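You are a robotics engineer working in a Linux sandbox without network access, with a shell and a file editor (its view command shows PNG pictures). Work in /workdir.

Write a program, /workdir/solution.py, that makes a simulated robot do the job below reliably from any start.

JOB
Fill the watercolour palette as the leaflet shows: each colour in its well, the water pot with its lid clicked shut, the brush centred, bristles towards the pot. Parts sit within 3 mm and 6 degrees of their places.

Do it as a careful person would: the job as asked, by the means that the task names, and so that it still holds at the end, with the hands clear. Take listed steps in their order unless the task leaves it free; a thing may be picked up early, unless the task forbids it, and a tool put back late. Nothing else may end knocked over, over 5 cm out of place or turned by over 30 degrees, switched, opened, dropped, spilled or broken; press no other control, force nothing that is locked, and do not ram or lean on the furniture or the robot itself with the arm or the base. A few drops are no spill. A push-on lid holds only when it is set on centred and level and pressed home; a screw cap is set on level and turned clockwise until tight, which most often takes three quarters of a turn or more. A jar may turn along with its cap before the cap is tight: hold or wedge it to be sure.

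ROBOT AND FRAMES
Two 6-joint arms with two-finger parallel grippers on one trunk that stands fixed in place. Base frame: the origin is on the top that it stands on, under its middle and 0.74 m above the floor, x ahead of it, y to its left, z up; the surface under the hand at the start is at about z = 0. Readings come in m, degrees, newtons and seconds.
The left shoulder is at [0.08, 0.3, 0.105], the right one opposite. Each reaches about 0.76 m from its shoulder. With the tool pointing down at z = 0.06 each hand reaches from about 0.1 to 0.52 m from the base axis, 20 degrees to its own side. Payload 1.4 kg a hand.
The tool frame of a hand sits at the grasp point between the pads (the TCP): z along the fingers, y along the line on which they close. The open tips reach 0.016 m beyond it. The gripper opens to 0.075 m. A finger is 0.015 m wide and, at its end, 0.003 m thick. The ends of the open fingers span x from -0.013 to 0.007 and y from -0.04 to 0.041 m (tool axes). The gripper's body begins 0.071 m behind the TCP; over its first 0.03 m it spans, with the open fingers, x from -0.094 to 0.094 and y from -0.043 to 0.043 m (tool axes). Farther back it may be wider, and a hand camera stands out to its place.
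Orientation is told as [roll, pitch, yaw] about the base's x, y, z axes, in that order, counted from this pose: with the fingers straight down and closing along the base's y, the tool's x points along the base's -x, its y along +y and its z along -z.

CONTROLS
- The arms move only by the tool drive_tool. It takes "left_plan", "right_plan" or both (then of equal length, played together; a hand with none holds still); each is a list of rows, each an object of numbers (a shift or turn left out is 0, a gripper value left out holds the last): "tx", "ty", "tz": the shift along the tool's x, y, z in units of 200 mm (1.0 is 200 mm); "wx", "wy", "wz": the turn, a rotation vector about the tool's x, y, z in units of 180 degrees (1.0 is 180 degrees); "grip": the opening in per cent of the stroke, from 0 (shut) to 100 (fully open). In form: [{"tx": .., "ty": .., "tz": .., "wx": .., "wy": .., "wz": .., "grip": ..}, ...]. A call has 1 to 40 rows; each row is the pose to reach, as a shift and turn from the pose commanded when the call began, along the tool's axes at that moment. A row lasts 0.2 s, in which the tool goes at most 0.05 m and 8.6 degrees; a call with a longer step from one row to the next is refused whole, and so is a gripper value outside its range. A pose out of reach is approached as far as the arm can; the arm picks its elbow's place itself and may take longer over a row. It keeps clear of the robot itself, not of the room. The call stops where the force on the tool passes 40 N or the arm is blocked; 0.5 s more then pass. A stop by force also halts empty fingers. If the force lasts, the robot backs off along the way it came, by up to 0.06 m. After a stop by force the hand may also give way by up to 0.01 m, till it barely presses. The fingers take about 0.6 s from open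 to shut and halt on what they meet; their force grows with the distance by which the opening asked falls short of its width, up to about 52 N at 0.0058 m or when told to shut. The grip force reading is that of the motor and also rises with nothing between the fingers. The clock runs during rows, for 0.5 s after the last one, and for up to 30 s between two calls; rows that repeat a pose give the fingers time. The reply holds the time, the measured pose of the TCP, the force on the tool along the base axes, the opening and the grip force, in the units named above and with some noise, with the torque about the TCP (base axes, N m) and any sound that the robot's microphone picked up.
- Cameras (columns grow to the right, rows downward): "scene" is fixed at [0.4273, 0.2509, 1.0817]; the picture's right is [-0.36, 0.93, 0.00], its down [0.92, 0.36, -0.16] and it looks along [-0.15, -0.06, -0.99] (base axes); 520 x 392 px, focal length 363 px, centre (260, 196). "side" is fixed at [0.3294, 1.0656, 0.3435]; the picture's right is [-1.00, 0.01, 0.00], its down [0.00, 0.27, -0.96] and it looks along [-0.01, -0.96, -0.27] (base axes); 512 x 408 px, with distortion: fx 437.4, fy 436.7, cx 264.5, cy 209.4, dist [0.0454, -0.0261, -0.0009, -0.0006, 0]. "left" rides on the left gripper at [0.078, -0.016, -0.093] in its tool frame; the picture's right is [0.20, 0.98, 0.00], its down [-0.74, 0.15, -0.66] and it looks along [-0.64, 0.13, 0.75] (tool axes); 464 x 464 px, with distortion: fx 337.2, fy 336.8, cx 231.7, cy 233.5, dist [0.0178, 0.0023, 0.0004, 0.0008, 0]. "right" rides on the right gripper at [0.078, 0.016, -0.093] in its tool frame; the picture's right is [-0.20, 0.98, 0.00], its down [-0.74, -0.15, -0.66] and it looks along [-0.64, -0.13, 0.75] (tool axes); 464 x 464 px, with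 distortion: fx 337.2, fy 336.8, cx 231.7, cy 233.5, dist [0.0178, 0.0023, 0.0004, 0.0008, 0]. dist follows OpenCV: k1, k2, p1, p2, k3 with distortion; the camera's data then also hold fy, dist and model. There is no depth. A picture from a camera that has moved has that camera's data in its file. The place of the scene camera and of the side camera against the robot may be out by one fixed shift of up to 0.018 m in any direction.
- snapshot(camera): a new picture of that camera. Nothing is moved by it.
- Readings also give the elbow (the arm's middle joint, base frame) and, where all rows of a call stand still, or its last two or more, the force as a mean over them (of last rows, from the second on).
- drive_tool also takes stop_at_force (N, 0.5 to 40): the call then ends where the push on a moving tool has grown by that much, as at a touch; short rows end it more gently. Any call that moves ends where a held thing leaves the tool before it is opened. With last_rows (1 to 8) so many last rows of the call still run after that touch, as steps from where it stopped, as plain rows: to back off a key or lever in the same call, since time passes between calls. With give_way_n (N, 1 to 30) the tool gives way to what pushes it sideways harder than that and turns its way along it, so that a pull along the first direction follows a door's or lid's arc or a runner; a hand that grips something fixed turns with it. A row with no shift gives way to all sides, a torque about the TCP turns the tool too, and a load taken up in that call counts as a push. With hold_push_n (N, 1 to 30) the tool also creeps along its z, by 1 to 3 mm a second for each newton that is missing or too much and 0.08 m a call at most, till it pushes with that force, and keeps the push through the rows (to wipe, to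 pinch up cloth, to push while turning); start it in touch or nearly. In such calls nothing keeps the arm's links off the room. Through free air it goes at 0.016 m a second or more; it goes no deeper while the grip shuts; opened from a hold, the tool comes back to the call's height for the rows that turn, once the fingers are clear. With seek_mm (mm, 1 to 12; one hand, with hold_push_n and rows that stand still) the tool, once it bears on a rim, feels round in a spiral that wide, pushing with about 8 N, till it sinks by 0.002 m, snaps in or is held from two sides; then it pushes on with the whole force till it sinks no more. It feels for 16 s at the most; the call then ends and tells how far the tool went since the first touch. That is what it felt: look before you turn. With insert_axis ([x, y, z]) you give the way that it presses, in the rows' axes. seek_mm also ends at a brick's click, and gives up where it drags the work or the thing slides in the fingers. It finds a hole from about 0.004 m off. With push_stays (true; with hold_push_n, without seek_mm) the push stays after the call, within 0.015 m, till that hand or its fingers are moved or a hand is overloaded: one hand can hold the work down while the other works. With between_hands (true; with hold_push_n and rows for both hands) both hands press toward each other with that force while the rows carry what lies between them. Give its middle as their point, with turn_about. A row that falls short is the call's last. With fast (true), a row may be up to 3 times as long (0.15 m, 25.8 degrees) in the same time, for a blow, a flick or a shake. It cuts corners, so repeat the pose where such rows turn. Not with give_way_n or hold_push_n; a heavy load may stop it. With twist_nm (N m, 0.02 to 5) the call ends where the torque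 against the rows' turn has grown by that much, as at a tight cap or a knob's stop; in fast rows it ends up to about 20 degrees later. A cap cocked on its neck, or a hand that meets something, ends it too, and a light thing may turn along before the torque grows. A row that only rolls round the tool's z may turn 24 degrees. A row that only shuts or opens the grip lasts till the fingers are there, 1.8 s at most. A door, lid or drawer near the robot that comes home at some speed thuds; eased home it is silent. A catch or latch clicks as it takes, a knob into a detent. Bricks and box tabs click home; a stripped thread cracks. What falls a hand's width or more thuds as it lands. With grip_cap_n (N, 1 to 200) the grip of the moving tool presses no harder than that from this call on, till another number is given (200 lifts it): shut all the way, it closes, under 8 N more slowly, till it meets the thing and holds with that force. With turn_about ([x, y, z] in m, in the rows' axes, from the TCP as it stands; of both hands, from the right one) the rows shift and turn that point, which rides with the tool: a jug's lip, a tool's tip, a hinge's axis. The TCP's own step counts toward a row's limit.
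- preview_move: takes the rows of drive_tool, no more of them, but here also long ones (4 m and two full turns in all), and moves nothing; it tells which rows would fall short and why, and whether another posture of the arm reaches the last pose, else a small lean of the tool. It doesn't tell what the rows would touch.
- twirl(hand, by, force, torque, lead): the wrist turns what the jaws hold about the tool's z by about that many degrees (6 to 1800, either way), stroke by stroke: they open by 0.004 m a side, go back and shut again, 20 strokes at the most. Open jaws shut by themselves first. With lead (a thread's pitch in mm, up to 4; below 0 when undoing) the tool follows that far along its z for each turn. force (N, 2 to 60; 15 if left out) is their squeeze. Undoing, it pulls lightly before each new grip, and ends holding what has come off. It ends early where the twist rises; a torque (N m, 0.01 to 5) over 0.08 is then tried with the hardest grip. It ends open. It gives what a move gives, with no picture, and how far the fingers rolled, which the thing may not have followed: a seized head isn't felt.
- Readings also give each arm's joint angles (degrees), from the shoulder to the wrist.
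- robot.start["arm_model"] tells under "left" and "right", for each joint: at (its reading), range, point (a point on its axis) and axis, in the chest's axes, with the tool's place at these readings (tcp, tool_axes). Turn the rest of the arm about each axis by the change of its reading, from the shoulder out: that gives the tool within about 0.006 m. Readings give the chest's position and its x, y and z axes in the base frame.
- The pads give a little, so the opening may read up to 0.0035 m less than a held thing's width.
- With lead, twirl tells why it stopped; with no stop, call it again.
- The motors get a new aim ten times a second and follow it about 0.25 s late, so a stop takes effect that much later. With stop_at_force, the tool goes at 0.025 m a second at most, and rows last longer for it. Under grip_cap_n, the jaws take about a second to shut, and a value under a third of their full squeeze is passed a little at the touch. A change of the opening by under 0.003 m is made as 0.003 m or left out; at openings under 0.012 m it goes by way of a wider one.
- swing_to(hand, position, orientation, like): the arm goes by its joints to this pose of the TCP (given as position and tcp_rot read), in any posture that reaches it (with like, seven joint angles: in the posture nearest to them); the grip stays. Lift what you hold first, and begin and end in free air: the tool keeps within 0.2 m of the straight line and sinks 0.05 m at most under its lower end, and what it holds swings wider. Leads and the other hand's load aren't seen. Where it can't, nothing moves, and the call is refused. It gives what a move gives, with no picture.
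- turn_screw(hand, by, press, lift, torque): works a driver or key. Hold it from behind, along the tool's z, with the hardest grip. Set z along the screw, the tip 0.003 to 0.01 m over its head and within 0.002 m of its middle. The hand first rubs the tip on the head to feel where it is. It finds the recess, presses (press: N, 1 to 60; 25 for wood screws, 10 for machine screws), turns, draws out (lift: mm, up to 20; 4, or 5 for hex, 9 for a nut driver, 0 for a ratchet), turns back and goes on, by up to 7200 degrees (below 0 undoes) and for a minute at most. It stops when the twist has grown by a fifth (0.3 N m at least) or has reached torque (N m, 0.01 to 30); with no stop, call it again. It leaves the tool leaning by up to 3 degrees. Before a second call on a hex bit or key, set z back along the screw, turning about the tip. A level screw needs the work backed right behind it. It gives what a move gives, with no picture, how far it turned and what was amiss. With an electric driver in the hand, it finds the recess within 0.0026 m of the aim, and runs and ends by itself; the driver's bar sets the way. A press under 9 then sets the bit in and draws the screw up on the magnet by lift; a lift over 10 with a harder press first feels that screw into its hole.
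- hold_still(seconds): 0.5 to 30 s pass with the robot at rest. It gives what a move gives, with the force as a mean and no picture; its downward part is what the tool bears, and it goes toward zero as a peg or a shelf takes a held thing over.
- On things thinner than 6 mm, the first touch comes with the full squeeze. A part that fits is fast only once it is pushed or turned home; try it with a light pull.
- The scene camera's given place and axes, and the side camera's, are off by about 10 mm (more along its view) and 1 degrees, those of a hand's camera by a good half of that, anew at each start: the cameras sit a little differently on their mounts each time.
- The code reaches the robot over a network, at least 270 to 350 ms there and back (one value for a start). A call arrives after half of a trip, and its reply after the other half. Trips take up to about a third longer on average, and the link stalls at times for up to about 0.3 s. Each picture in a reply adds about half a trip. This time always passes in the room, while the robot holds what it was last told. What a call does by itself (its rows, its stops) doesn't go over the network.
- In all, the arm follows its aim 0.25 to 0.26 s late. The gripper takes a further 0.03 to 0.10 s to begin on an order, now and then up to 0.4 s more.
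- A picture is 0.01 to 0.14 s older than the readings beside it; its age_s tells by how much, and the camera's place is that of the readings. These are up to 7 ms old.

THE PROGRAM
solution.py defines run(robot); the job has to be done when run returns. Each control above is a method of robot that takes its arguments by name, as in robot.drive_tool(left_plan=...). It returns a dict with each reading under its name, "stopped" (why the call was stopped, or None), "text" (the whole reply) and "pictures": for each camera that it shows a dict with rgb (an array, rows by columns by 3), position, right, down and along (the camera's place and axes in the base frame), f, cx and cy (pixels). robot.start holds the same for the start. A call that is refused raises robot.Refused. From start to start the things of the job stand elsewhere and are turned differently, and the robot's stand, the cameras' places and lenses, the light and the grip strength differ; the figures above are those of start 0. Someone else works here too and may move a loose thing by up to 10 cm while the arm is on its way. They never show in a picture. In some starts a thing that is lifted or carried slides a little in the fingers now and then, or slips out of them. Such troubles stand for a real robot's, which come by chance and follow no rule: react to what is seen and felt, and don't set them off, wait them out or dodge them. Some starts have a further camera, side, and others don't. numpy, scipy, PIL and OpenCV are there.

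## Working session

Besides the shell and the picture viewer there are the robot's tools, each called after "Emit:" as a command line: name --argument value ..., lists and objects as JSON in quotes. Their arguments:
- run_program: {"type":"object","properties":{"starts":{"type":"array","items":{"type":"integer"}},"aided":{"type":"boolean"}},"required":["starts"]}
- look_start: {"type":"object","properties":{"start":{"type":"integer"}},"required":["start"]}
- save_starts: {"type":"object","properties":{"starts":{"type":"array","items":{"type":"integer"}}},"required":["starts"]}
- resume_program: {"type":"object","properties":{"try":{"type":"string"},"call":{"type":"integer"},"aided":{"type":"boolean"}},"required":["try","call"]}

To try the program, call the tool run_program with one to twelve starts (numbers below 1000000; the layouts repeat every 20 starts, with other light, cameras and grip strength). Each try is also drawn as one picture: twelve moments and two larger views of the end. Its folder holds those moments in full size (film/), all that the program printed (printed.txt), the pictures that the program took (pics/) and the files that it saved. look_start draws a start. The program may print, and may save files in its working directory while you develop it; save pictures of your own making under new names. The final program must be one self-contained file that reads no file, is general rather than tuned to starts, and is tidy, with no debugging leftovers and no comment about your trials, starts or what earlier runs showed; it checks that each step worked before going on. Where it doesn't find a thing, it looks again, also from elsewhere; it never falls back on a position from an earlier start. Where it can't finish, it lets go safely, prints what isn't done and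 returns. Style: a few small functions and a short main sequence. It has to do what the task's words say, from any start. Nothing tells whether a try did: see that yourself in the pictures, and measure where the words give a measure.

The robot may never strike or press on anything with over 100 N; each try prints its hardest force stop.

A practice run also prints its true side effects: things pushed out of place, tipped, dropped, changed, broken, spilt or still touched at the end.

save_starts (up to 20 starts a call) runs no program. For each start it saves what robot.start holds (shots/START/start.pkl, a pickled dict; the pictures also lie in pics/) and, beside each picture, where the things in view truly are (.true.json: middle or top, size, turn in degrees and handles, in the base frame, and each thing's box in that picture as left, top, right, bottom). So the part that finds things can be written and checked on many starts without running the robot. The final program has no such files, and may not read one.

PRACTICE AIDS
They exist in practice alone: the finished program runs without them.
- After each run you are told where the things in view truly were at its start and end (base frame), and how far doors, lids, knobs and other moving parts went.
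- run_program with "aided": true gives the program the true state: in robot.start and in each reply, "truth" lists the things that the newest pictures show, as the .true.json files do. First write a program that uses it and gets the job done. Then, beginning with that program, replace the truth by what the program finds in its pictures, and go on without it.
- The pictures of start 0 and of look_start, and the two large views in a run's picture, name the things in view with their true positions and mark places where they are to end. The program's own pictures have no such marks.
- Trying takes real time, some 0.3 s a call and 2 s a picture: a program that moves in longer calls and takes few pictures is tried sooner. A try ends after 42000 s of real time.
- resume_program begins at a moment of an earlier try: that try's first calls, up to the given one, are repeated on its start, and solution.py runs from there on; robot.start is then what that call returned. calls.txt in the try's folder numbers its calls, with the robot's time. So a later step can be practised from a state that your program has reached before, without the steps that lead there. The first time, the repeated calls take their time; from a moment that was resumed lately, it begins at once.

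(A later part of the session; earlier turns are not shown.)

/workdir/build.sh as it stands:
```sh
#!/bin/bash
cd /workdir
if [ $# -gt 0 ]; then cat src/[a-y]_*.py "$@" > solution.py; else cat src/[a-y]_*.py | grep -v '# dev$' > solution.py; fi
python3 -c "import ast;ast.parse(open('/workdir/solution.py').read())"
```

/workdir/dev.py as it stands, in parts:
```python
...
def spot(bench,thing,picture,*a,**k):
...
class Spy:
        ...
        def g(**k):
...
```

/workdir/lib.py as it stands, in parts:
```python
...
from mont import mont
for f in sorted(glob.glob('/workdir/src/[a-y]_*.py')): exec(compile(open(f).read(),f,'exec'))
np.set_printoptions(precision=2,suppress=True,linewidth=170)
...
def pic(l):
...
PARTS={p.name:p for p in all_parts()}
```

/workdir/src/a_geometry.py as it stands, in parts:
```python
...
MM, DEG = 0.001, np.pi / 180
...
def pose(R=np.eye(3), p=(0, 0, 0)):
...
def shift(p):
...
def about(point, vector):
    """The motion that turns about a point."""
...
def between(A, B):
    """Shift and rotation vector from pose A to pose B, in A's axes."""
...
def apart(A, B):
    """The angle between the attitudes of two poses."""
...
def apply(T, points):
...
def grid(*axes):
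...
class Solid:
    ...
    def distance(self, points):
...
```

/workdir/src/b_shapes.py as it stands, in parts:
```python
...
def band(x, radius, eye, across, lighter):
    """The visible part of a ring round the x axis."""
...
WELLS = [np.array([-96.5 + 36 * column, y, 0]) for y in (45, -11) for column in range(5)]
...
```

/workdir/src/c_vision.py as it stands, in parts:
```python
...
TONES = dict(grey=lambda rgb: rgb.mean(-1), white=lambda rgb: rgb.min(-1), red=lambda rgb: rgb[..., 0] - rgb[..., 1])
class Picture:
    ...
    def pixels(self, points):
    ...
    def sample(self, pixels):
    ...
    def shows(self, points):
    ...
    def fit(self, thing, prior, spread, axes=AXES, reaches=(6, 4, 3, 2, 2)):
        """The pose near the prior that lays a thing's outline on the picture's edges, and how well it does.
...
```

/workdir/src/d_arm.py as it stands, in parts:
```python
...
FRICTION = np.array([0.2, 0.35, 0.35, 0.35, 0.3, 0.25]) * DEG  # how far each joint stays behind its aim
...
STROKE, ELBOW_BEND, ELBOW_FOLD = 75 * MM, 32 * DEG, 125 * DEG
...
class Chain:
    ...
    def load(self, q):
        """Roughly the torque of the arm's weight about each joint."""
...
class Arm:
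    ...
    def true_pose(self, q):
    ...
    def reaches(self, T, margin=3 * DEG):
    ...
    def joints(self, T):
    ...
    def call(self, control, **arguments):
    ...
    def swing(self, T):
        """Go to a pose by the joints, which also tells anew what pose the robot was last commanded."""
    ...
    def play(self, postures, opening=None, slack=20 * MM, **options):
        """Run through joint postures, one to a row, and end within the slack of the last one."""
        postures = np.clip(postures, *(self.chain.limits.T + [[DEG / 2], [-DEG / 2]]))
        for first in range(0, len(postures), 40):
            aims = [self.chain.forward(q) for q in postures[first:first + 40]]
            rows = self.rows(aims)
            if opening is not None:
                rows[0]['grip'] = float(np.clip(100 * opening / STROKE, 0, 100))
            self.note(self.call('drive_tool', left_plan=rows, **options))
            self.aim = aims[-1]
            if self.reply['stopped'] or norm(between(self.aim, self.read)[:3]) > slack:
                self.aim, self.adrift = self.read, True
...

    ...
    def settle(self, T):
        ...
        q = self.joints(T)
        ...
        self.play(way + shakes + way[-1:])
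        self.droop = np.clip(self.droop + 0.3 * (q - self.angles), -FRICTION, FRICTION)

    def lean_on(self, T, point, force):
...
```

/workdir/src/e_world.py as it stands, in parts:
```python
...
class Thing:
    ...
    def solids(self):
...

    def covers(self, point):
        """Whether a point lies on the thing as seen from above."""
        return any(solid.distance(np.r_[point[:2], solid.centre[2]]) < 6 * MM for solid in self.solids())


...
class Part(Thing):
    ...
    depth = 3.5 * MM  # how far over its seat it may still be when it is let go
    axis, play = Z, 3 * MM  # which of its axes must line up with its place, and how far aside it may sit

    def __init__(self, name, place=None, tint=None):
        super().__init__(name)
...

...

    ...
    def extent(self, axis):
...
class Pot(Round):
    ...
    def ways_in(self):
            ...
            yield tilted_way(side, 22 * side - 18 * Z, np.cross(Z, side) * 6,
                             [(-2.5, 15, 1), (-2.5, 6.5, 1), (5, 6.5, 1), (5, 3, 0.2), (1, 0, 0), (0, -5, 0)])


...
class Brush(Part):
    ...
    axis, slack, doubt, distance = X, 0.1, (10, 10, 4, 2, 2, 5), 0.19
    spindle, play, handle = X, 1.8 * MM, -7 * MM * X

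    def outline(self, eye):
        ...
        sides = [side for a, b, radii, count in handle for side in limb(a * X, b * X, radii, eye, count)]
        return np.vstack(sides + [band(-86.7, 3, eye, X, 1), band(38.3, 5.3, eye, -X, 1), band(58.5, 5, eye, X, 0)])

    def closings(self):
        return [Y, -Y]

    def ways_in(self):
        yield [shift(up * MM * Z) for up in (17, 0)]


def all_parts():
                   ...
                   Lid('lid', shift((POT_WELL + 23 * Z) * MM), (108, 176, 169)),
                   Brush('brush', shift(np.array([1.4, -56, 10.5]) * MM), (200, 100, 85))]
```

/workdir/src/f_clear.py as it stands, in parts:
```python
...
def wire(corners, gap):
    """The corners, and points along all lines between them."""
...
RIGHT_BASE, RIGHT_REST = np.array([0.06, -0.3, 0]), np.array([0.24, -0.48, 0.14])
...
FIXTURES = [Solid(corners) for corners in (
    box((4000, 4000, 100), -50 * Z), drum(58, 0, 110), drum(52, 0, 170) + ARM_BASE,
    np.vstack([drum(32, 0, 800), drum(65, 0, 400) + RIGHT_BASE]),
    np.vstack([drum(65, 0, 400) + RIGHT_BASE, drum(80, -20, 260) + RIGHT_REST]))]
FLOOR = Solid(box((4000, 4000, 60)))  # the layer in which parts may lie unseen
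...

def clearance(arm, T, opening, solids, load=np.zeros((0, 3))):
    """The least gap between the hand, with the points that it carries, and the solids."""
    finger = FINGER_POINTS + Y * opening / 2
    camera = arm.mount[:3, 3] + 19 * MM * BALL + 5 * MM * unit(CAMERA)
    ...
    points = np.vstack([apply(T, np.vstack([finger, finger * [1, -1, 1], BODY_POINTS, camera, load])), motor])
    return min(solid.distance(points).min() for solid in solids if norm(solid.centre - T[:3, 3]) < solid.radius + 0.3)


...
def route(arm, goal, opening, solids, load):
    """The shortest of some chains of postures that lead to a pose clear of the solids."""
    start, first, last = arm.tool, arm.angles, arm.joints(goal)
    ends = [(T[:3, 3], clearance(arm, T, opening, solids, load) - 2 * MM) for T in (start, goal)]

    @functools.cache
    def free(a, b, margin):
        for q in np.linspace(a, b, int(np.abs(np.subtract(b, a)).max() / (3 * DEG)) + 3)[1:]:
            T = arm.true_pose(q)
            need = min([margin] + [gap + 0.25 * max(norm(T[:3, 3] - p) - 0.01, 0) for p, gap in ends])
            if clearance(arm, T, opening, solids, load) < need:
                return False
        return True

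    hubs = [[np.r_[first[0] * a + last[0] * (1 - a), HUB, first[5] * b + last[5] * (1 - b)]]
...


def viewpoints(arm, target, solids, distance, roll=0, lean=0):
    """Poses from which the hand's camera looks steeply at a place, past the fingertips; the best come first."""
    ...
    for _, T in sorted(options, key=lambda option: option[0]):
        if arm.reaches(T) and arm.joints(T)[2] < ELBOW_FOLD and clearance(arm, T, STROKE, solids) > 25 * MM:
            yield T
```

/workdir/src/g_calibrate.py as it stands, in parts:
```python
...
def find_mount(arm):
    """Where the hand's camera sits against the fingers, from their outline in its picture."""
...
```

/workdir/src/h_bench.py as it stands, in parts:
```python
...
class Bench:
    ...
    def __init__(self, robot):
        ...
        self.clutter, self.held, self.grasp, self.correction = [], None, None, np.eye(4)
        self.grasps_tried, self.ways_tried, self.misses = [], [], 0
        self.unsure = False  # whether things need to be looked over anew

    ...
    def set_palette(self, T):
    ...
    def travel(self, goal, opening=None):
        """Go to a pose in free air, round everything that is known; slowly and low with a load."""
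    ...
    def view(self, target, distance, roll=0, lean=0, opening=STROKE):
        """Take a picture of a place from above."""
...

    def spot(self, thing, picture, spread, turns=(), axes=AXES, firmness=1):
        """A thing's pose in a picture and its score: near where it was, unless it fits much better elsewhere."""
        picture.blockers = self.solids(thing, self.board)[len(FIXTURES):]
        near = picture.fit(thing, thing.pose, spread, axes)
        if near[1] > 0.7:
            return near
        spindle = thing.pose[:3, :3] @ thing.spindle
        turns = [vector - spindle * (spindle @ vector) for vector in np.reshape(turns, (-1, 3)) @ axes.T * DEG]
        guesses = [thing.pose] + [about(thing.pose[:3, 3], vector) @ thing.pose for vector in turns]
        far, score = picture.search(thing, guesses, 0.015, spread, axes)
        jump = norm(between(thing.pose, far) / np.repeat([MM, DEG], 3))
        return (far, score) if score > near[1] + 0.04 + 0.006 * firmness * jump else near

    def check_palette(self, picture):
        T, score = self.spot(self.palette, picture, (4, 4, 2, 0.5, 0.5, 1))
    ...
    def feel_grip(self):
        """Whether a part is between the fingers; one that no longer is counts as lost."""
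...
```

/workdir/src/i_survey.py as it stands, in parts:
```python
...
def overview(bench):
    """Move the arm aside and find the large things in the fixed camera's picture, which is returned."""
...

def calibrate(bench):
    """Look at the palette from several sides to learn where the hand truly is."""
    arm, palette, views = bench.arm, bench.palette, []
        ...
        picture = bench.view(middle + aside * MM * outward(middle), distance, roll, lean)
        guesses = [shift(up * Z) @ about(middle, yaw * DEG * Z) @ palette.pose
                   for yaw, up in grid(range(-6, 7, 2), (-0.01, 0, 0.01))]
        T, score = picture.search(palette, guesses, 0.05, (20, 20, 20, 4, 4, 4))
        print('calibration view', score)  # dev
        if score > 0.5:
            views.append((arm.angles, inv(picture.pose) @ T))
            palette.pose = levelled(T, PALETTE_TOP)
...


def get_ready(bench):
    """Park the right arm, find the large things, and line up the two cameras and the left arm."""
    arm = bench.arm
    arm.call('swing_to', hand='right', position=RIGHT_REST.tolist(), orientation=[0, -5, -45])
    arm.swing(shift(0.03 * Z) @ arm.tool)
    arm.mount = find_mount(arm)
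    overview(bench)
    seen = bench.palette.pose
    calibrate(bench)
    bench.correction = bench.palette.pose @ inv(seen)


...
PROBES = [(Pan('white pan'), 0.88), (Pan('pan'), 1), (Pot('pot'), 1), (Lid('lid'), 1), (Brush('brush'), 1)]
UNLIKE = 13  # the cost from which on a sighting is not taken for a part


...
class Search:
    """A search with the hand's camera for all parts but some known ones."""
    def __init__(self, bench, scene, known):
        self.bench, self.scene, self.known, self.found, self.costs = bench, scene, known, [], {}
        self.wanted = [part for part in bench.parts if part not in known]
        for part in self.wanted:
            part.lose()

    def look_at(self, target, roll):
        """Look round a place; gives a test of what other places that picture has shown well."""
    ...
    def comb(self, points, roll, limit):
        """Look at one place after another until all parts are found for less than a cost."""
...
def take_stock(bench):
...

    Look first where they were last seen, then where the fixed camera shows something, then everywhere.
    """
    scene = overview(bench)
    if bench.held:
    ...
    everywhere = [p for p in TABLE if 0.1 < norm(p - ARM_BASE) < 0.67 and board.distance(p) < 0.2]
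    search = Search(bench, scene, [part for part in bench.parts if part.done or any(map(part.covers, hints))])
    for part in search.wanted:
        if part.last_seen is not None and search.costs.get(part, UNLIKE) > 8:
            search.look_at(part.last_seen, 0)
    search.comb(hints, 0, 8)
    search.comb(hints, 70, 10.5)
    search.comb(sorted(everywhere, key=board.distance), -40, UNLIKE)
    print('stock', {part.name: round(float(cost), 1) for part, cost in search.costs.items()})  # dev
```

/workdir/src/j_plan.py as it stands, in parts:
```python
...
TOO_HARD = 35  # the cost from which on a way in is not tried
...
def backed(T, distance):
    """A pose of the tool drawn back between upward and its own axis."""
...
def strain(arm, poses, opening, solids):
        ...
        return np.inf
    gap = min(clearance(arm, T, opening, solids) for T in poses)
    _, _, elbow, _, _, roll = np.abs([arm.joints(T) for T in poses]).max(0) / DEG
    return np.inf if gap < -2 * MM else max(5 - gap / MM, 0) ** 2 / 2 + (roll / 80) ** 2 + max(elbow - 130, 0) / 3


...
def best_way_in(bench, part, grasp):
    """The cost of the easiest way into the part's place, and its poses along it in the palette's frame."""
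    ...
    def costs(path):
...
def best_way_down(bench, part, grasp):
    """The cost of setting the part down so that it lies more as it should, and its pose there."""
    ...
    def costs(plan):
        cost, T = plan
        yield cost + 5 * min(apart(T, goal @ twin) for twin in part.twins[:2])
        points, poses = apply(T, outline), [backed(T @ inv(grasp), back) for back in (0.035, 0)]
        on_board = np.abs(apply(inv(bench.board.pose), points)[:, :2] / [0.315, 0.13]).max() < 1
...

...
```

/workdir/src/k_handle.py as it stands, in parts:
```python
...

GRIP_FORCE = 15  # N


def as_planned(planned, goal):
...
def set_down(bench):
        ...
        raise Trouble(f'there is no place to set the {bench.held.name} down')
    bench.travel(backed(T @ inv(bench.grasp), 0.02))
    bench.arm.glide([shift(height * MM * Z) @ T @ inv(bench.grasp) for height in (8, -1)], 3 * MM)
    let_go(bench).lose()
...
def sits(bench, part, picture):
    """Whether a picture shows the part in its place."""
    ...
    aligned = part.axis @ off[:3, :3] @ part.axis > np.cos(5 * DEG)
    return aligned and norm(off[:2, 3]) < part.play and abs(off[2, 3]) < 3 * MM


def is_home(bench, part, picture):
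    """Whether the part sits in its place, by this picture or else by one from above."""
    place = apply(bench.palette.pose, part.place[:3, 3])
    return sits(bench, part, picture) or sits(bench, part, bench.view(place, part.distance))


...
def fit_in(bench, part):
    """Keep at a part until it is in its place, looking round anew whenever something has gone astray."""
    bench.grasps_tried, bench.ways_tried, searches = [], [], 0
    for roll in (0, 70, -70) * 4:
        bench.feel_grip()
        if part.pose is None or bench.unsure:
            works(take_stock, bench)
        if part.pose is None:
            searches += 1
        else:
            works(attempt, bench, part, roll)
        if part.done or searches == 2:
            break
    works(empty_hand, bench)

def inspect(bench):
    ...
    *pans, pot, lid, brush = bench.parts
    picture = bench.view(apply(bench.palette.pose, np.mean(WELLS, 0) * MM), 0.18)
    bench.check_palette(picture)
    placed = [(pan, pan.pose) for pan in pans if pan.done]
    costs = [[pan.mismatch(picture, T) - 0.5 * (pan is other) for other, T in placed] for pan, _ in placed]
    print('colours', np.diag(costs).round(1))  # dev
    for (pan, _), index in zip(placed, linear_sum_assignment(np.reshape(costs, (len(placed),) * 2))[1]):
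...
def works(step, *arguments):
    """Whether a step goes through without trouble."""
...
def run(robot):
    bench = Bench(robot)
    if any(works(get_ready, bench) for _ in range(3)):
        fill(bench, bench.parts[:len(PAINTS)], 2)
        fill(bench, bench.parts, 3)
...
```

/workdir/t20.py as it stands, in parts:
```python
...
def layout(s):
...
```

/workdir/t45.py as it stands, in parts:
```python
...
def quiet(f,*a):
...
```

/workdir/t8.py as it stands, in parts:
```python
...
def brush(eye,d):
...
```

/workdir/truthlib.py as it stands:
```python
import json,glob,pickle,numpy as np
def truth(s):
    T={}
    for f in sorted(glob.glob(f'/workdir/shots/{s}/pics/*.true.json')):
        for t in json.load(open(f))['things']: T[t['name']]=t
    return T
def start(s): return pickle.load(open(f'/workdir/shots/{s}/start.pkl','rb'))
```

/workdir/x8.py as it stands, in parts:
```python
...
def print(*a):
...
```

```bash
cd /workdir; cat > p21.py <<'EOF'
import re
def sub(f,a,b):
    p='/workdir/src/'+f; s=open(p).read(); assert s.count(a)==1,(f,a,s.count(a)); open(p,'w').write(s.replace(a,b))
import glob
def any_sub(a,b):
    hits=[f for f in glob.glob('/workdir/src/[a-y]_*.py') if a in open(f).read()]
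    assert len(hits)==1,(a,hits); sub(hits[0].split('/')[-1],a,b)
EOF
cat > e1.py <<'EOF'
from p21 import *
# 1 wide palette search
any_sub('''def calibrate(bench):
''','''def find_palette(bench, picture):
    """The pose of the palette in a picture and its score; guesses lie so close that no well is taken for the next."""
    T, shifts = bench.palette.pose, np.arange(-60, 61, 15) * MM
    guesses = [shift((x, y, 0)) @ about(T[:3, 3], yaw * DEG * Z) @ T for x, y, yaw in grid(shifts, shifts, (-4, 0, 4))]
    return picture.search(bench.palette, guesses, 0.025, (20, 20, 20, 4, 4, 4), tries=8)


def calibrate(bench):
''')
any_sub('''        guesses = [shift(up * Z) @ about(middle, yaw * DEG * Z) @ palette.pose
                   for yaw, up in grid(range(-6, 7, 2), (-0.01, 0, 0.01))]
        T, score = picture.search(palette, guesses, 0.05, (20, 20, 20, 4, 4, 4))
        print('calibration view', score)  # dev
        if score > 0.5:
''','''        T, score = find_palette(bench, picture)
        print('calibration view', score)  # dev
        if score > 0.58:
''')
any_sub('''    picture = bench.view(apply(bench.palette.pose, np.mean(WELLS, 0) * MM), 0.18)
    bench.check_palette(picture)
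''','''    picture = bench.view(apply(bench.palette.pose, np.mean(WELLS, 0) * MM), 0.18)
    T, score = find_palette(bench, picture)
    bench.set_palette(T if score > 0.58 else bench.palette.pose)
    bench.check_palette(picture)
''')
# 2 adrift, droop
any_sub('''            self.aim = aims[-1]
''','''            self.aim, self.adrift = aims[-1], self.adrift or 'out of reach' in self.reply['text']
''')
any_sub('''        self.droop = np.clip(self.droop + 0.3 * (q - self.angles), -FRICTION, FRICTION)
''','''        lag = np.clip(0.3 * (q - self.angles), -FRICTION / 2, FRICTION / 2)
        self.droop = np.clip(self.droop + lag, -2 * FRICTION, 2 * FRICTION)
''')
# 4 get_ready
any_sub('''def get_ready(bench):
    """Park the right arm, find the large things, and line up the two cameras and the left arm."""
    arm = bench.arm
    arm.call('swing_to', hand='right', position=RIGHT_REST.tolist(), orientation=[0, -5, -45])
    arm.swing(shift(0.03 * Z) @ arm.tool)
    arm.mount = find_mount(arm)
    overview(bench)
    seen = bench.palette.pose
''','''def raise_arms(bench):
    """Park the right arm out of the way and lift the left hand."""
    bench.arm.call('swing_to', hand='right', position=RIGHT_REST.tolist(), orientation=[0, -5, -45])
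    bench.arm.swing(shift(0.03 * Z) @ bench.arm.tool)


def get_ready(bench):
    """Find the large things, and line up the two cameras and the left arm."""
    bench.arm.offsets, bench.arm.mount = np.zeros(6), find_mount(bench.arm)
    overview(bench)
    seen = bench.palette.pose
''')
any_sub('''    if any(works(get_ready, bench) for _ in range(3)):
''','''    if works(raise_arms, bench) and any(works(get_ready, bench) for _ in range(3)):
''')
# 5 time limit
any_sub('''GRIP_FORCE = 15  # N
''','''GRIP_FORCE = 15  # N
PATIENCE = 5000  # s, after which nothing new is begun
''')
any_sub('''    for roll in (0, 70, -70) * 4:
        bench.feel_grip()
''','''    for roll in (0, 70, -70) * 4:
        if part.done or searches == 2 or bench.arm.reply['t'] > PATIENCE:
            break
        bench.feel_grip()
''')
any_sub('''            works(attempt, bench, part, roll)
        if part.done or searches == 2:
            break
''','''            works(attempt, bench, part, roll)
''')
# 6 route
any_sub('''def clearance(arm, T, opening, solids, load=np.zeros((0, 3))):
    """The least gap between the hand, with the points that it carries, and the solids."""
''','''def clearances(arm, T, opening, solids, load=np.zeros((0, 3))):
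    """The gap between the hand, with the points that it carries, and each of the solids."""
''')
any_sub('''    return min(solid.distance(points).min() for solid in solids if norm(solid.centre - T[:3, 3]) < solid.radius + 0.3)
''','''    return np.array([s.distance(points).min() if norm(s.centre - T[:3, 3]) < s.radius + 0.3 else 1 for s in solids])
''')
any_sub('''    ends = [(T[:3, 3], clearance(arm, T, opening, solids, load) - 2 * MM) for T in (start, goal)]

    @functools.cache
    def free(a, b, margin):
        for q in np.linspace(a, b, int(np.abs(np.subtract(b, a)).max() / (3 * DEG)) + 3)[1:]:
            T = arm.true_pose(q)
            need = min([margin] + [gap + 0.25 * max(norm(T[:3, 3] - p) - 0.01, 0) for p, gap in ends])
            if clearance(arm, T, opening, solids, load) < need:
                return False
        return True
''','''    ends = [(T[:3, 3], clearances(arm, T, opening, solids, load)) for T in (start, goal)]
    ends = [(p, np.minimum(gaps, max(gaps.min(), 4 * MM)) - 2 * MM) for p, gaps in ends]

    @functools.cache
    def free(a, b, margin):
        """Whether the way keeps the margin; near its ends it only has to draw away from what is close there."""
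        for q in np.linspace(a, b, int(np.abs(np.subtract(b, a)).max() / (3 * DEG)) + 3)[1:]:
            T = arm.true_pose(q)
            needs = [gaps + np.where(gaps < 0, 0.5, 0.25) * max(norm(T[:3, 3] - p) - 0.01, 0) for p, gaps in ends]
            if any(clearances(arm, T, opening, solids, load) < np.minimum(*needs).clip(max=margin)):
                return False
        return True
''')
any_sub('''        if arm.reaches(T) and arm.joints(T)[2] < ELBOW_FOLD and clearance(arm, T, STROKE, solids) > 25 * MM:
''','''        if arm.reaches(T) and arm.joints(T)[2] < ELBOW_FOLD and min(clearances(arm, T, STROKE, solids)) > 25 * MM:
''')
any_sub('''    gap = min(clearance(arm, T, opening, solids) for T in poses)
''','''    gap = min(clearances(arm, T, opening, solids).min() for T in poses)
''')
# 7 places tried
any_sub('''        self.grasps_tried, self.ways_tried, self.misses = [], [], 0
''','''        self.grasps_tried, self.ways_tried, self.places_tried, self.misses = [], [], [], 0
''')
any_sub('''        yield cost + 5 * min(apart(T, goal @ twin) for twin in part.twins[:2])
''','''        failed = sum(norm(T[:3, 3] - p) < 0.03 for p in bench.places_tried)
        yield cost + 5 * failed + 5 * min(apart(T, goal @ twin) for twin in part.twins[:2])
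''')
any_sub('''    bench.travel(backed(T @ inv(bench.grasp), 0.02))
''','''    bench.places_tried.append(T[:3, 3])
    bench.travel(backed(T @ inv(bench.grasp), 0.02))
''')
any_sub('''    bench.grasps_tried, bench.ways_tried, searches = [], [], 0
''','''    bench.grasps_tried, bench.ways_tried, bench.places_tried, searches = [], [], [], 0
''')
# 8 reopen
any_sub('''    Look first where they were last seen, then where the fixed camera shows something, then everywhere.
''','''    Look first where they were last seen, then where the fixed camera shows something, then everywhere.
    If one does not turn up plainly, another loose part may have been taken for it, so those are sought anew too.
''')
any_sub('''    search = Search(bench, scene, [part for part in bench.parts if part.done or any(map(part.covers, hints))])
    for part in search.wanted:
        if part.last_seen is not None and search.costs.get(part, UNLIKE) > 8:
            search.look_at(part.last_seen, 0)
    search.comb(hints, 0, 8)
    search.comb(hints, 70, 10.5)
''','''    placed = [part for part in bench.parts if part.done]
    for known in ([part for part in bench.parts if part.done or any(map(part.covers, hints))], placed):
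        search = Search(bench, scene, known)
        for part in search.wanted:
            if part.last_seen is not None and search.costs[part] > PLAIN:
                search.look_at(part.last_seen, 0)
        search.comb(hints, 0, PLAIN)
        if known == placed or all(cost < PLAIN + 1 for cost in search.costs.values()):
            break
    search.comb(hints, 70, (PLAIN + UNLIKE) / 2)
''')
any_sub('''UNLIKE = 13  # the cost from which on a sighting is not taken for a part
''','''PLAIN, UNLIKE = 8, 13  # the costs up to which a sighting is beyond doubt, and from which on it is ruled out
''')
any_sub('''        self.bench, self.scene, self.known, self.found, self.costs = bench, scene, known, [], {}
        self.wanted = [part for part in bench.parts if part not in known]
''','''        self.bench, self.scene, self.known, self.found = bench, scene, known, []
        self.wanted = [part for part in bench.parts if part not in known]
        self.costs = dict.fromkeys(self.wanted, UNLIKE)
''')
# 9 pot
any_sub('''[(-2.5, 15, 1), (-2.5, 6.5, 1), (5, 6.5, 1), (5, 3, 0.2), (1, 0, 0), (0, -5, 0)]''','''[(-2.5, 15, 1), (-2.5, 6.5, 1), (5, 6.5, 1), (4, 3, 0.2), (-3, 1, -0.3), (0, -5, 0)]''')
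# 3 brush
any_sub('''    def covers(self, point):
''','''    def slip(self, picture, T):
        """How far along its x axis it lies from a pose, where its outline alone cannot be trusted to tell."""
        return 0

    def covers(self, point):
''')
any_sub('''        return np.vstack(sides + [band(-86.7, 3, eye, X, 1), band(38.3, 5.3, eye, -X, 1), band(58.5, 5, eye, X, 0)])
''','''        return np.vstack(sides + [band(-86.7, 3, eye, X, 1), band(38.3, 5.3, eye, -X, 1), band(58.5, 5, eye, X, 0)])

    def slip(self, picture, T):
        """Follow the red of the handle to where the ferrule begins."""
        shifts, eye = np.arange(-40, 41), apply(inv(T), picture.eye)
        points = apply(T, np.vstack([band(38.3 + x, 5.3, eye, X, 1)[:, :3] for x in shifts]))
        red = np.sign(TONES['red'](picture.sample(picture.pixels(points))) - 50) * picture.shows(points)
        return shifts[np.argmax(np.cumsum(red.reshape(len(shifts), -1).mean(1)) - 0.1 * abs(shifts))] * MM
''')
any_sub('''    def spot(self, thing, picture, spread, turns=(), axes=AXES, firmness=1):
        """A thing's pose in a picture and its score: near where it was, unless it fits much better elsewhere."""
        picture.blockers = self.solids(thing, self.board)[len(FIXTURES):]
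        near = picture.fit(thing, thing.pose, spread, axes)
        if near[1] > 0.7:
            return near
        spindle = thing.pose[:3, :3] @ thing.spindle
        turns = [vector - spindle * (spindle @ vector) for vector in np.reshape(turns, (-1, 3)) @ axes.T * DEG]
        guesses = [thing.pose] + [about(thing.pose[:3, 3], vector) @ thing.pose for vector in turns]
        far, score = picture.search(thing, guesses, 0.015, spread, axes)
        jump = norm(between(thing.pose, far) / np.repeat([MM, DEG], 3))
        return (far, score) if score > near[1] + 0.04 + 0.006 * firmness * jump else near
''','''    def spot(self, thing, picture, spread, turns=(), axes=AXES, firmness=1):
        """A thing's pose in a picture and its score: near where it was, unless it fits much better elsewhere."""
        picture.blockers = self.solids(thing, self.board)[len(FIXTURES):]
        T, score = picture.fit(thing, thing.pose, spread, axes)
        if score < 0.7:
            spindle = thing.pose[:3, :3] @ thing.spindle
            turns = [vector - spindle * (spindle @ vector) for vector in np.reshape(turns, (-1, 3)) @ axes.T * DEG]
            guesses = [thing.pose] + [about(thing.pose[:3, 3], vector) @ thing.pose for vector in turns]
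            far, better = picture.search(thing, guesses, 0.015, spread, axes)
            jump = norm(between(thing.pose, far) / np.repeat([MM, DEG], 3))
            T, score = (far, better) if better > score + 0.04 + 0.006 * firmness * jump else (T, score)
        slip = thing.slip(picture, T)
        return picture.fit(thing, T @ shift(slip * X), spread, axes) if abs(slip) > 2.5 * MM else (T, score)
''')
any_sub('''    axis, play = Z, 3 * MM  # which of its axes must line up with its place, and how far aside it may sit
''','''    axis = Z  # which of its axes must line up with its place
''')
any_sub('''    spindle, play, handle = X, 1.8 * MM, -7 * MM * X
''','''    spindle, handle = X, -7 * MM * X
''')
any_sub('np.array([1.4, -56, 10.5])','np.array([1.9, -56, 10.5])')
any_sub('''    return aligned and norm(off[:2, 3]) < part.play and abs(off[2, 3]) < 3 * MM


def is_home(bench, part, picture):
    """Whether the part sits in its place, by this picture or else by one from above."""
    place = apply(bench.palette.pose, part.place[:3, 3])
    return sits(bench, part, picture) or sits(bench, part, bench.view(place, part.distance))
''','''    return aligned and norm(off[:2, 3]) < 3 * MM and abs(off[2, 3]) < 3 * MM


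def is_centred(bench, brush, picture):
    """Whether the brush, which can slide in its clips, lies in their middle; it is put there more exactly than kept."""
    home = bench.palette.pose @ brush.place
    start = home @ shift(between(home, brush.pose)[0] * X)
    T, _ = picture.fit(brush, start, (4, 0.5, 0.3, 0.3, 0.3, 0.5), home[:3, :3])
    print('home? centred', between(home, T)[0] / MM)  # dev
    return abs(between(home, T)[0]) < (2.4 if brush.done else 1.6) * MM


def is_home(bench, part, picture):
    """Whether the part sits in its place, by this picture if that will do, or else by one from above."""
    if not isinstance(part, Brush) and sits(bench, part, picture):
        return True
    picture = bench.view(apply(bench.palette.pose, part.place[:3, 3]), part.distance)
    return sits(bench, part, picture) and (not isinstance(part, Brush) or is_centred(bench, part, picture))
''')
EOF
python3 e1.py && grep -n 'clearance(' src/*.py t45.py; ./build.sh dev.py x8.py; awk 'length>120' src/*.py
cat > t62.py <<'EOF'
from lib import *
from multiprocessing import Pool
B=PARTS['brush']
def job(d):
    run=d.split('/')[-1]; L=load(run); out=[]
    for i,l in enumerate(L['looks']):
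        for f in l['fits']:
            if f['name']=='brush' and f['score']>0.4:
                p=pic(l); T=f['T']; s=[round(B.slip(p,T@shift(k*MM*X))/MM+k) for k in (0,-20,20)]
                out.append(f"{i}:{s[0]}"+('' if max(s)-min(s)<=2 else f'({s[1]},{s[2]})'))
    return run,' '.join(out)
if __name__=='__main__':
    for r in Pool(2).imap(job,[d for d in sorted(glob.glob('runs/020_start*'))+sorted(glob.glob('runs/019_start*')) if d[-2:] not in('66','67','69','74','27')]): print(*r,flush=True)
EOF
python3 t62.py | cut -c1-420
```

```text
020_start60 186:-1 187:-1 188:-1 189:-1 190:-1 191:-1 192:-1 193:-1 196:-1
020_start62 154:-1 155:-1 156:-1 157:-1 158:-1 159:-1 160:-1 161:-1 164:-1
020_start63 162:-1 163:-1 164:-1 165:-1 166:-1 167:-1 168:-1 169:-1 172:-1
020_start65 445:-1 446:-1 447:-1 448:0 449:0 450:-1 451:-1 452:-1 455:-1
020_start71 161:20 162:14(14,20) 163:13(13,20) 164:14(14,20) 165:12 166:11 167:11 168:11 169:8(8,20) 170:-1 171:-1 172:-1 173:-2(-34,-2) 174:-35(-35,-20) 175:-34(-34,-20) 178:-1 179:-1 180:0 181:-1 182:-1 183:-1 184:-1 185:-1 186:-1 187:-1 191:-1
020_start73 172:-1 173:-1 174:-1 175:-1 176:-1 177:-1 178:-1 179:-1 180:-1 181:-1 184:-1
020_start77 143:-15 144:-12 145:0 146:-1 147:-1 148:-1 149:0 150:-1 151:0 152:-1 153:-1 154:-1 155:-1 156:-1 157:0 158:0 159:-3 160:-1 161:-1 162:-1 163:-1 164:-1 165:-1 166:-1 167:-1 168:0 169:0 170:0 171:-1 172:-1 173:0 174:0 175:0 176:-1 177:-1 178:0 179:-1 180:-1 181:0 182:-1 183:0 184:-1 185:-1 186:-1 187:-40(-46,-1) 188:-40(-45,20) 189:-40(-46,20) 190:0 191:-1 194:-1 195:0 196:0 197:-1 198:-33(-33,-2) 199:-40(-
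020_start79 143:-1 144:-1 145:-1 146:-1 147:-1 148:-1 149:-1 150:-1 153:-1
019_start21 133:0 134:0 135:0 136:0 137:0 138:0 139:-1 140:0 141:0 145:0
019_start24 168:0 169:0 170:0 171:-1 172:0 173:0 174:0 175:-1 176:-1 179:-1
019_start25 143:-1 144:-1 145:-1 146:-1 147:0 148:-1 149:-1 150:-1 153:-1
019_start28 144:4 145:3 146:3 147:-1 148:-1 149:-1 150:-1 151:-1 152:-1 153:-1 154:-1 158:-1
019_start29 135:-1 136:-1 137:-1 138:-1 139:-1 140:-1 141:-1 142:-1 143:-1 146:-1
019_start30 137:0 138:0 139:0 140:-1 141:0 142:-1 143:-1 144:0 145:0 148:-1
019_start31 183:-1 184:-1 185:-1 186:-1 187:-1 188:-1 189:-1 190:-1 191:-1 194:-1
019_start32 156:-1 157:-1 158:-1 159:-1 160:-1 161:-1 162:-1 163:-1 167:-1
019_start35 156:5 157:5 158:4 159:5 160:6 161:6 162:6 163:0 164:-1 165:-1 166:-1 167:-40(-40,-20) 168:-40(-41,-20) 169:-40(-47,-20) 170:-40(-46,-20) 171:-40(-47,-20) 172:-1 176:0
019_start36 134:-1 135:-1 136:-1 137:-1 138:0 139:0 140:-1 141:-1 144:-1
019_start38 143:-1 144:-1 145:-1 146:-1 147:-1 148:-1 149:-1 150:0 153:-1
```

```bash
cd /workdir; cat > t63.py <<'EOF'
from lib import *
B=PARTS['brush']
for run,i in (('020_start71',174),('020_start71',175),('020_start77',188),('020_start77',199),('019_start35',169),('019_start35',170),('020_start71',170),('020_start65',450),('019_start31',190)):
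    l=load(run)['looks'][i]; p=pic(l); T=[f for f in l['fits'] if f['name']=='brush'][0]['T']; eye=apply(inv(T),p.eye)
    out=[]
    for x in range(-40,41,5):
        pts=apply(T,band(38.3+x,5.3,eye,X,1)[:,:3]); c=p.sample(p.pixels(pts)); s=p.shows(pts)
        c=np.median(c,0); out.append(f'{c[0]:.0f}/{(c[0]-c[1])/c[0]:.2f}'+('' if s.sum()>2 else 'h'))
    print(run,i,' '.join(out))
EOF
python3 t63.py; python3 w.py 020 '71:174,77:188,77:199' 3 1
```

```text
020_start71 174 107/0.54 103/0.50 92/0.42 103/0.46 112/0.42 120/0.35 133/0.34 164/0.36 188/0.10 236/-0.01 236/0.00 236/-0.01 166/0.03 102/0.11 115/0.12 167/0.09 238/0.05
020_start71 175 122/0.53 115/0.52 102/0.42 123/0.45 132/0.43 142/0.38 150/0.31 184/0.35 214/0.17 253/0.00 254/0.00 254/0.00 177/0.03 121/0.12 129/0.12 201/0.07 254/0.00
020_start77 188 65/0.41 67/0.37 95/0.27 115/0.30h 123/0.32h 137/0.35h 162/0.43h 173/0.45h 183/0.25h 228/0.02h 217/0.02h 215/0.03h 103/0.13h 101/0.16h 112/0.15h 181/0.06h 199/0.03h
020_start77 199 59/0.54 59/0.49 84/0.27 106/0.31 114/0.31h 132/0.37h 142/0.38h 150/0.39h 163/0.27h 218/0.01h 217/0.02h 212/0.02h 106/0.09h 92/0.14h 104/0.15h 160/0.06h 179/0.04h
019_start35 169 39/0.67 36/0.58 85/0.16 113/0.20 121/0.21 132/0.23h 147/0.24h 153/0.28h 184/0.12h 229/-0.01h 226/-0.01h 227/-0.01h 114/0.04h 86/0.12h 89/0.11h 131/0.03h 181/-0.02h
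019_start35 170 45/0.63 41/0.60 90/0.18 122/0.18 128/0.20 139/0.22h 153/0.24h 159/0.29h 194/0.12h 241/-0.01h 239/-0.02h 238/-0.01h 105/0.07h 93/0.11h 95/0.10h 151/0.03h 194/-0.01h
020_start71 170 201/0.50 198/0.50 195/0.49 198/0.52 202/0.49 199/0.50 201/0.50 203/0.50 210/0.21 214/-0.01 215/0.00 209/0.00 175/0.02 116/0.12 117/0.13 121/0.11 139/0.16
020_start65 450 119/0.59 181/0.59 204/0.53 215/0.49 219/0.48 222/0.49 223/0.51 221/0.50 224/0.22 237/-0.01 238/-0.00 237/-0.01 226/0.00 140/0.13h 142/0.13h 143/0.13h 136/0.07h
019_start31 190 83/0.62 123/0.53 153/0.54 155/0.51 162/0.55 164/0.53 166/0.56 162/0.55 172/0.24 187/0.03 185/0.01 191/0.02 174/0.04 96/0.19 104/0.19h 103/0.15h 103/0.15h
```

View /workdir/tmp/a.png

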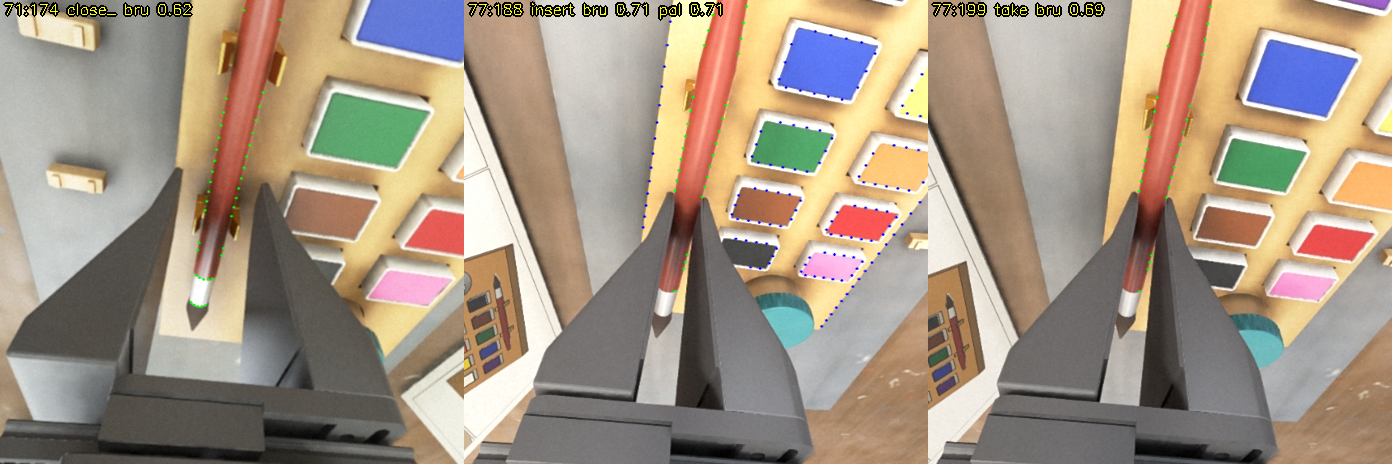

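```bash
cd /workdir; cat > e2.py <<'EOF'
from p21 import *
any_sub('''        red = np.sign(TONES['red'](picture.sample(picture.pixels(points))) - 50) * picture.shows(points)
        return shifts[np.argmax(np.cumsum(red.reshape(len(shifts), -1).mean(1)) - 0.1 * abs(shifts))] * MM
''','''        red, green, _ = picture.sample(picture.pixels(points)).clip(1).T
        redness = np.clip(10 * (0.83 - green / red), -1, 1) * picture.shows(points)
        return shifts[np.argmax(np.cumsum(redness.reshape(len(shifts), -1).mean(1)) - 0.1 * abs(shifts))] * MM
''')
EOF
python3 e2.py; python3 t62.py | sed 's/ [0-9]*:-\?[01]\b\([^(]\|$\)/\1/g; s/ [0-9]*:-\?[01]\b\([^(]\|$\)/\1/g' | cut -c1-600
```

```text
020_start60 189:0 193:0
020_start62 157:0 161:-1
020_start63 165:0 169:0
020_start65 448:0 452:0
020_start71 161:20 162:14(14,20) 163:13(13,20) 164:14(14,20) 165:12 166:11 167:11 168:11 169:8(8,20) 173:-1 179:0 183:0 187:0
020_start73 175:0 179:0
020_start77 143:-14 144:-12 148:0 152:0 156:0 159:-3 163:0 167:0 171:0 175:0 179:0 183:0 187:0 188:0(0,20) 189:0(0,20) 195:0 199:0 200:0(0,20) 201:0(0,20) 202:0(0,20) 208:0 212:0 216:0
020_start79 146:0 150:0
019_start21 136:0 140:0
019_start24 171:0 175:0
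019_start25 146:0 150:0
019_start28 144:4 145:3 146:3 150:0 154:0
019_start29 138:0 142:0
019_start30 140:0 144:0
019_start31 186:0 190:0
019_start32 159:0 163:0
019_start35 156:5 157:5 158:5 159:5 160:6 161:6 162:6 166:0 170:0
019_start36 137:0 141:0
019_start38 146:0 150:0
```

```bash
cd /workdir; cat t45.py | head -60; sed -n '/def route/,/no clear way/p' src/f_clear.py
```

```text
from t20 import *
CALLS=[0]
def allows(arm,poses): CALLS[0]+=1; return True
Arm.allows=allows
import builtins
def quiet(f,*a):
    buf=io.StringIO()
    with contextlib.redirect_stdout(buf): r=f(*a)
    return r,buf.getvalue()
if __name__=='__main__':
  for s in eval(sys.argv[1]):
    b=layout(s); out=[]; t0=time.time(); CALLS[0]=0
    for p in b.parts:
        txt=''
        for k in range(4):
            try: (aim,g,o),say=quiet(choose_grasp,b,p)
            except Trouble: txt+='NONE'; break
            cost=float(say.split('(')[0].split()[-1]); plan=eval(say[say.index('('):])
            b.held=p
            c,path=best_way_in(b,p,g); txt+=f'{cost:.0f}'+(f'L{plan[1]}' if abs(plan[1])>20 else '')+(f'y{plan[2][0]}' if plan[2][0] else '')+(f't{plan[2][1]}' if plan[2][1] else '')+'^'*(plan[3]>0)+{20:'',14:"'",9:'"'}[plan[4]]
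            if c<TOO_HARD: break
            c,T=best_way_down(b,p,g); la=p.lands(T[2,:3]); txt+=f'>[{np.degrees(np.arccos(T[2,2])):.0f},{np.degrees(la):.0f}]'
            if la<0.1: T=level(np.r_[T[:2,3],0.009+p.extent(Z)/2],heading(T[:,1])-np.pi/2)
            elif la<2: n=p.shape.planes[np.argmax(p.shape.planes[:,:3]@T[2,:3]/p.shape.planes[:,3]),:3]; v=T[:3,:3]@n; T=about(T[:3,3],np.cross(v,-Z))@T; T[2,3]=0.009+p.extent(n)/2
            p.pose=T
        b.held=None
        out+=[f'{p.name[:3]}:{txt}']*(len(txt)>1); p.done=True; b.set_palette(b.palette.pose)
    print(s,' '.join(out),round(time.time()-t0),'s',CALLS[0],flush=True)
def route(arm, goal, opening, solids, load):
    """The shortest of some chains of postures that lead to a pose clear of the solids."""
    start, first, last = arm.tool, arm.angles, arm.joints(goal)
    ends = [(T[:3, 3], clearances(arm, T, opening, solids, load)) for T in (start, goal)]
    ends = [(p, np.minimum(gaps, max(gaps.min(), 4 * MM)) - 2 * MM) for p, gaps in ends]

    @functools.cache
    def free(a, b, margin):
        """Whether the way keeps the margin; near its ends it only has to draw away from what is close there."""
        for q in np.linspace(a, b, int(np.abs(np.subtract(b, a)).max() / (3 * DEG)) + 3)[1:]:
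            T = arm.true_pose(q)
            needs = [gaps + np.where(gaps < 0, 0.5, 0.25) * max(norm(T[:3, 3] - p) - 0.01, 0) for p, gaps in ends]
            if any(clearances(arm, T, opening, solids, load) < np.minimum(*needs).clip(max=margin)):
                return False
        return True

    hubs = [[np.r_[first[0] * a + last[0] * (1 - a), HUB, first[5] * b + last[5] * (1 - b)]]
            for a, b in grid((0, 0.5, 1), (0, 0.5, 1))]
    hubs += [[np.r_[0, HUB, q[5]] for q in (first, last)]]
    ups, downs = ([[]] + [[q] for q in exits(arm, T)] for T in (start, goal))
    paths = [[first] + up + hub + down + [last] for up in ups for hub in [[]] + hubs for down in downs]
    paths.sort(key=lambda path: norm(np.diff(path, axis=0) * [1, 1, 1, 0.5, 0.5, 0.2], axis=1).sum())
    for margin, path in itertools.product((13 * MM if len(load) else 20 * MM, 8 * MM, 2 * MM), paths):
        if all(free(tuple(a), tuple(b), margin) for a, b in zip(path, path[1:])):
            return path[1:]
    raise Trouble('there is no clear way for the arm')
```

```bash
cd /workdir; cat > t64.py <<'EOF'
from t45 import *
from multiprocessing import Pool
def job(s):
    b=layout(s); arm=b.arm; out=[]; t0=time.time(); total=[0]
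    def go(T,opening,tag):
        load = apply(b.grasp, wire(b.held.hulls[0], 12 * MM)) if b.held else np.zeros((0, 3))
        try: path=route(arm,T,opening,b.solids(b.held)+[FLOOR],load); total[0]+=norm(np.diff([arm.angles]+path,axis=0),axis=1).sum()
        except Trouble: out.append(tag)
        arm.angles=arm.joints(T)
    for p in b.parts:
        try: V=next(viewpoints(arm,p.pose[:3,3],b.solids()+[FLOOR],p.distance))
        except StopIteration: out.append('noview'); continue
        go(V,0.055,p.name+':view')
        try: (aim,g,o),say=quiet(choose_grasp,b,p)
        except Trouble: out.append(p.name+':none'); continue
        T=p.pose@inv(aim); go(backed(T,0.03),o,p.name+':grasp')
        b.held,b.grasp=p,g; arm.angles=arm.joints(backed(T,0.02)); o=p.extent(g[1,:3])
        c,path=best_way_in(b,p,g)
        if c<TOO_HARD:
            go(backed(b.palette.pose@path[0]@inv(g),0.015),o,p.name+':in'); last=backed(b.palette.pose@path[-1]@inv(g),0.03)
        else:
            c,T=best_way_down(b,p,g); last=backed(T@inv(g),0.02); go(last,o,p.name+':down')
        arm.angles=arm.joints(last); b.held=None; p.done=True; b.set_palette(b.palette.pose)
    return s,out,round(total[0],1),round(time.time()-t0)
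if __name__=='__main__':
    for r in Pool(2).imap(job,range(20)): print(*r,flush=True)
EOF
timeout 560 python3 t64.py
```

```text
0 [] 52.8 34
1 [] 42.8 21
2 [] 48.4 18
3 [] 51.3 30
4 [] 45.0 17
5 [] 45.3 16
6 [] 47.2 25
7 [] 42.6 22
8 [] 44.8 18
9 [] 42.6 17
10 [] 51.6 25
11 [] 39.7 25
12 [] 52.1 20
13 [] 41.7 17
14 [] 48.3 21
15 [] 47.6 21
16 [] 40.0 13
17 [] 51.7 27
18 [] 48.6 25
19 [] 49.0 16
```

```bash
cd /workdir; ./build.sh dev.py x8.py; cp -r src old/src_021
```

```text
(no output)
```

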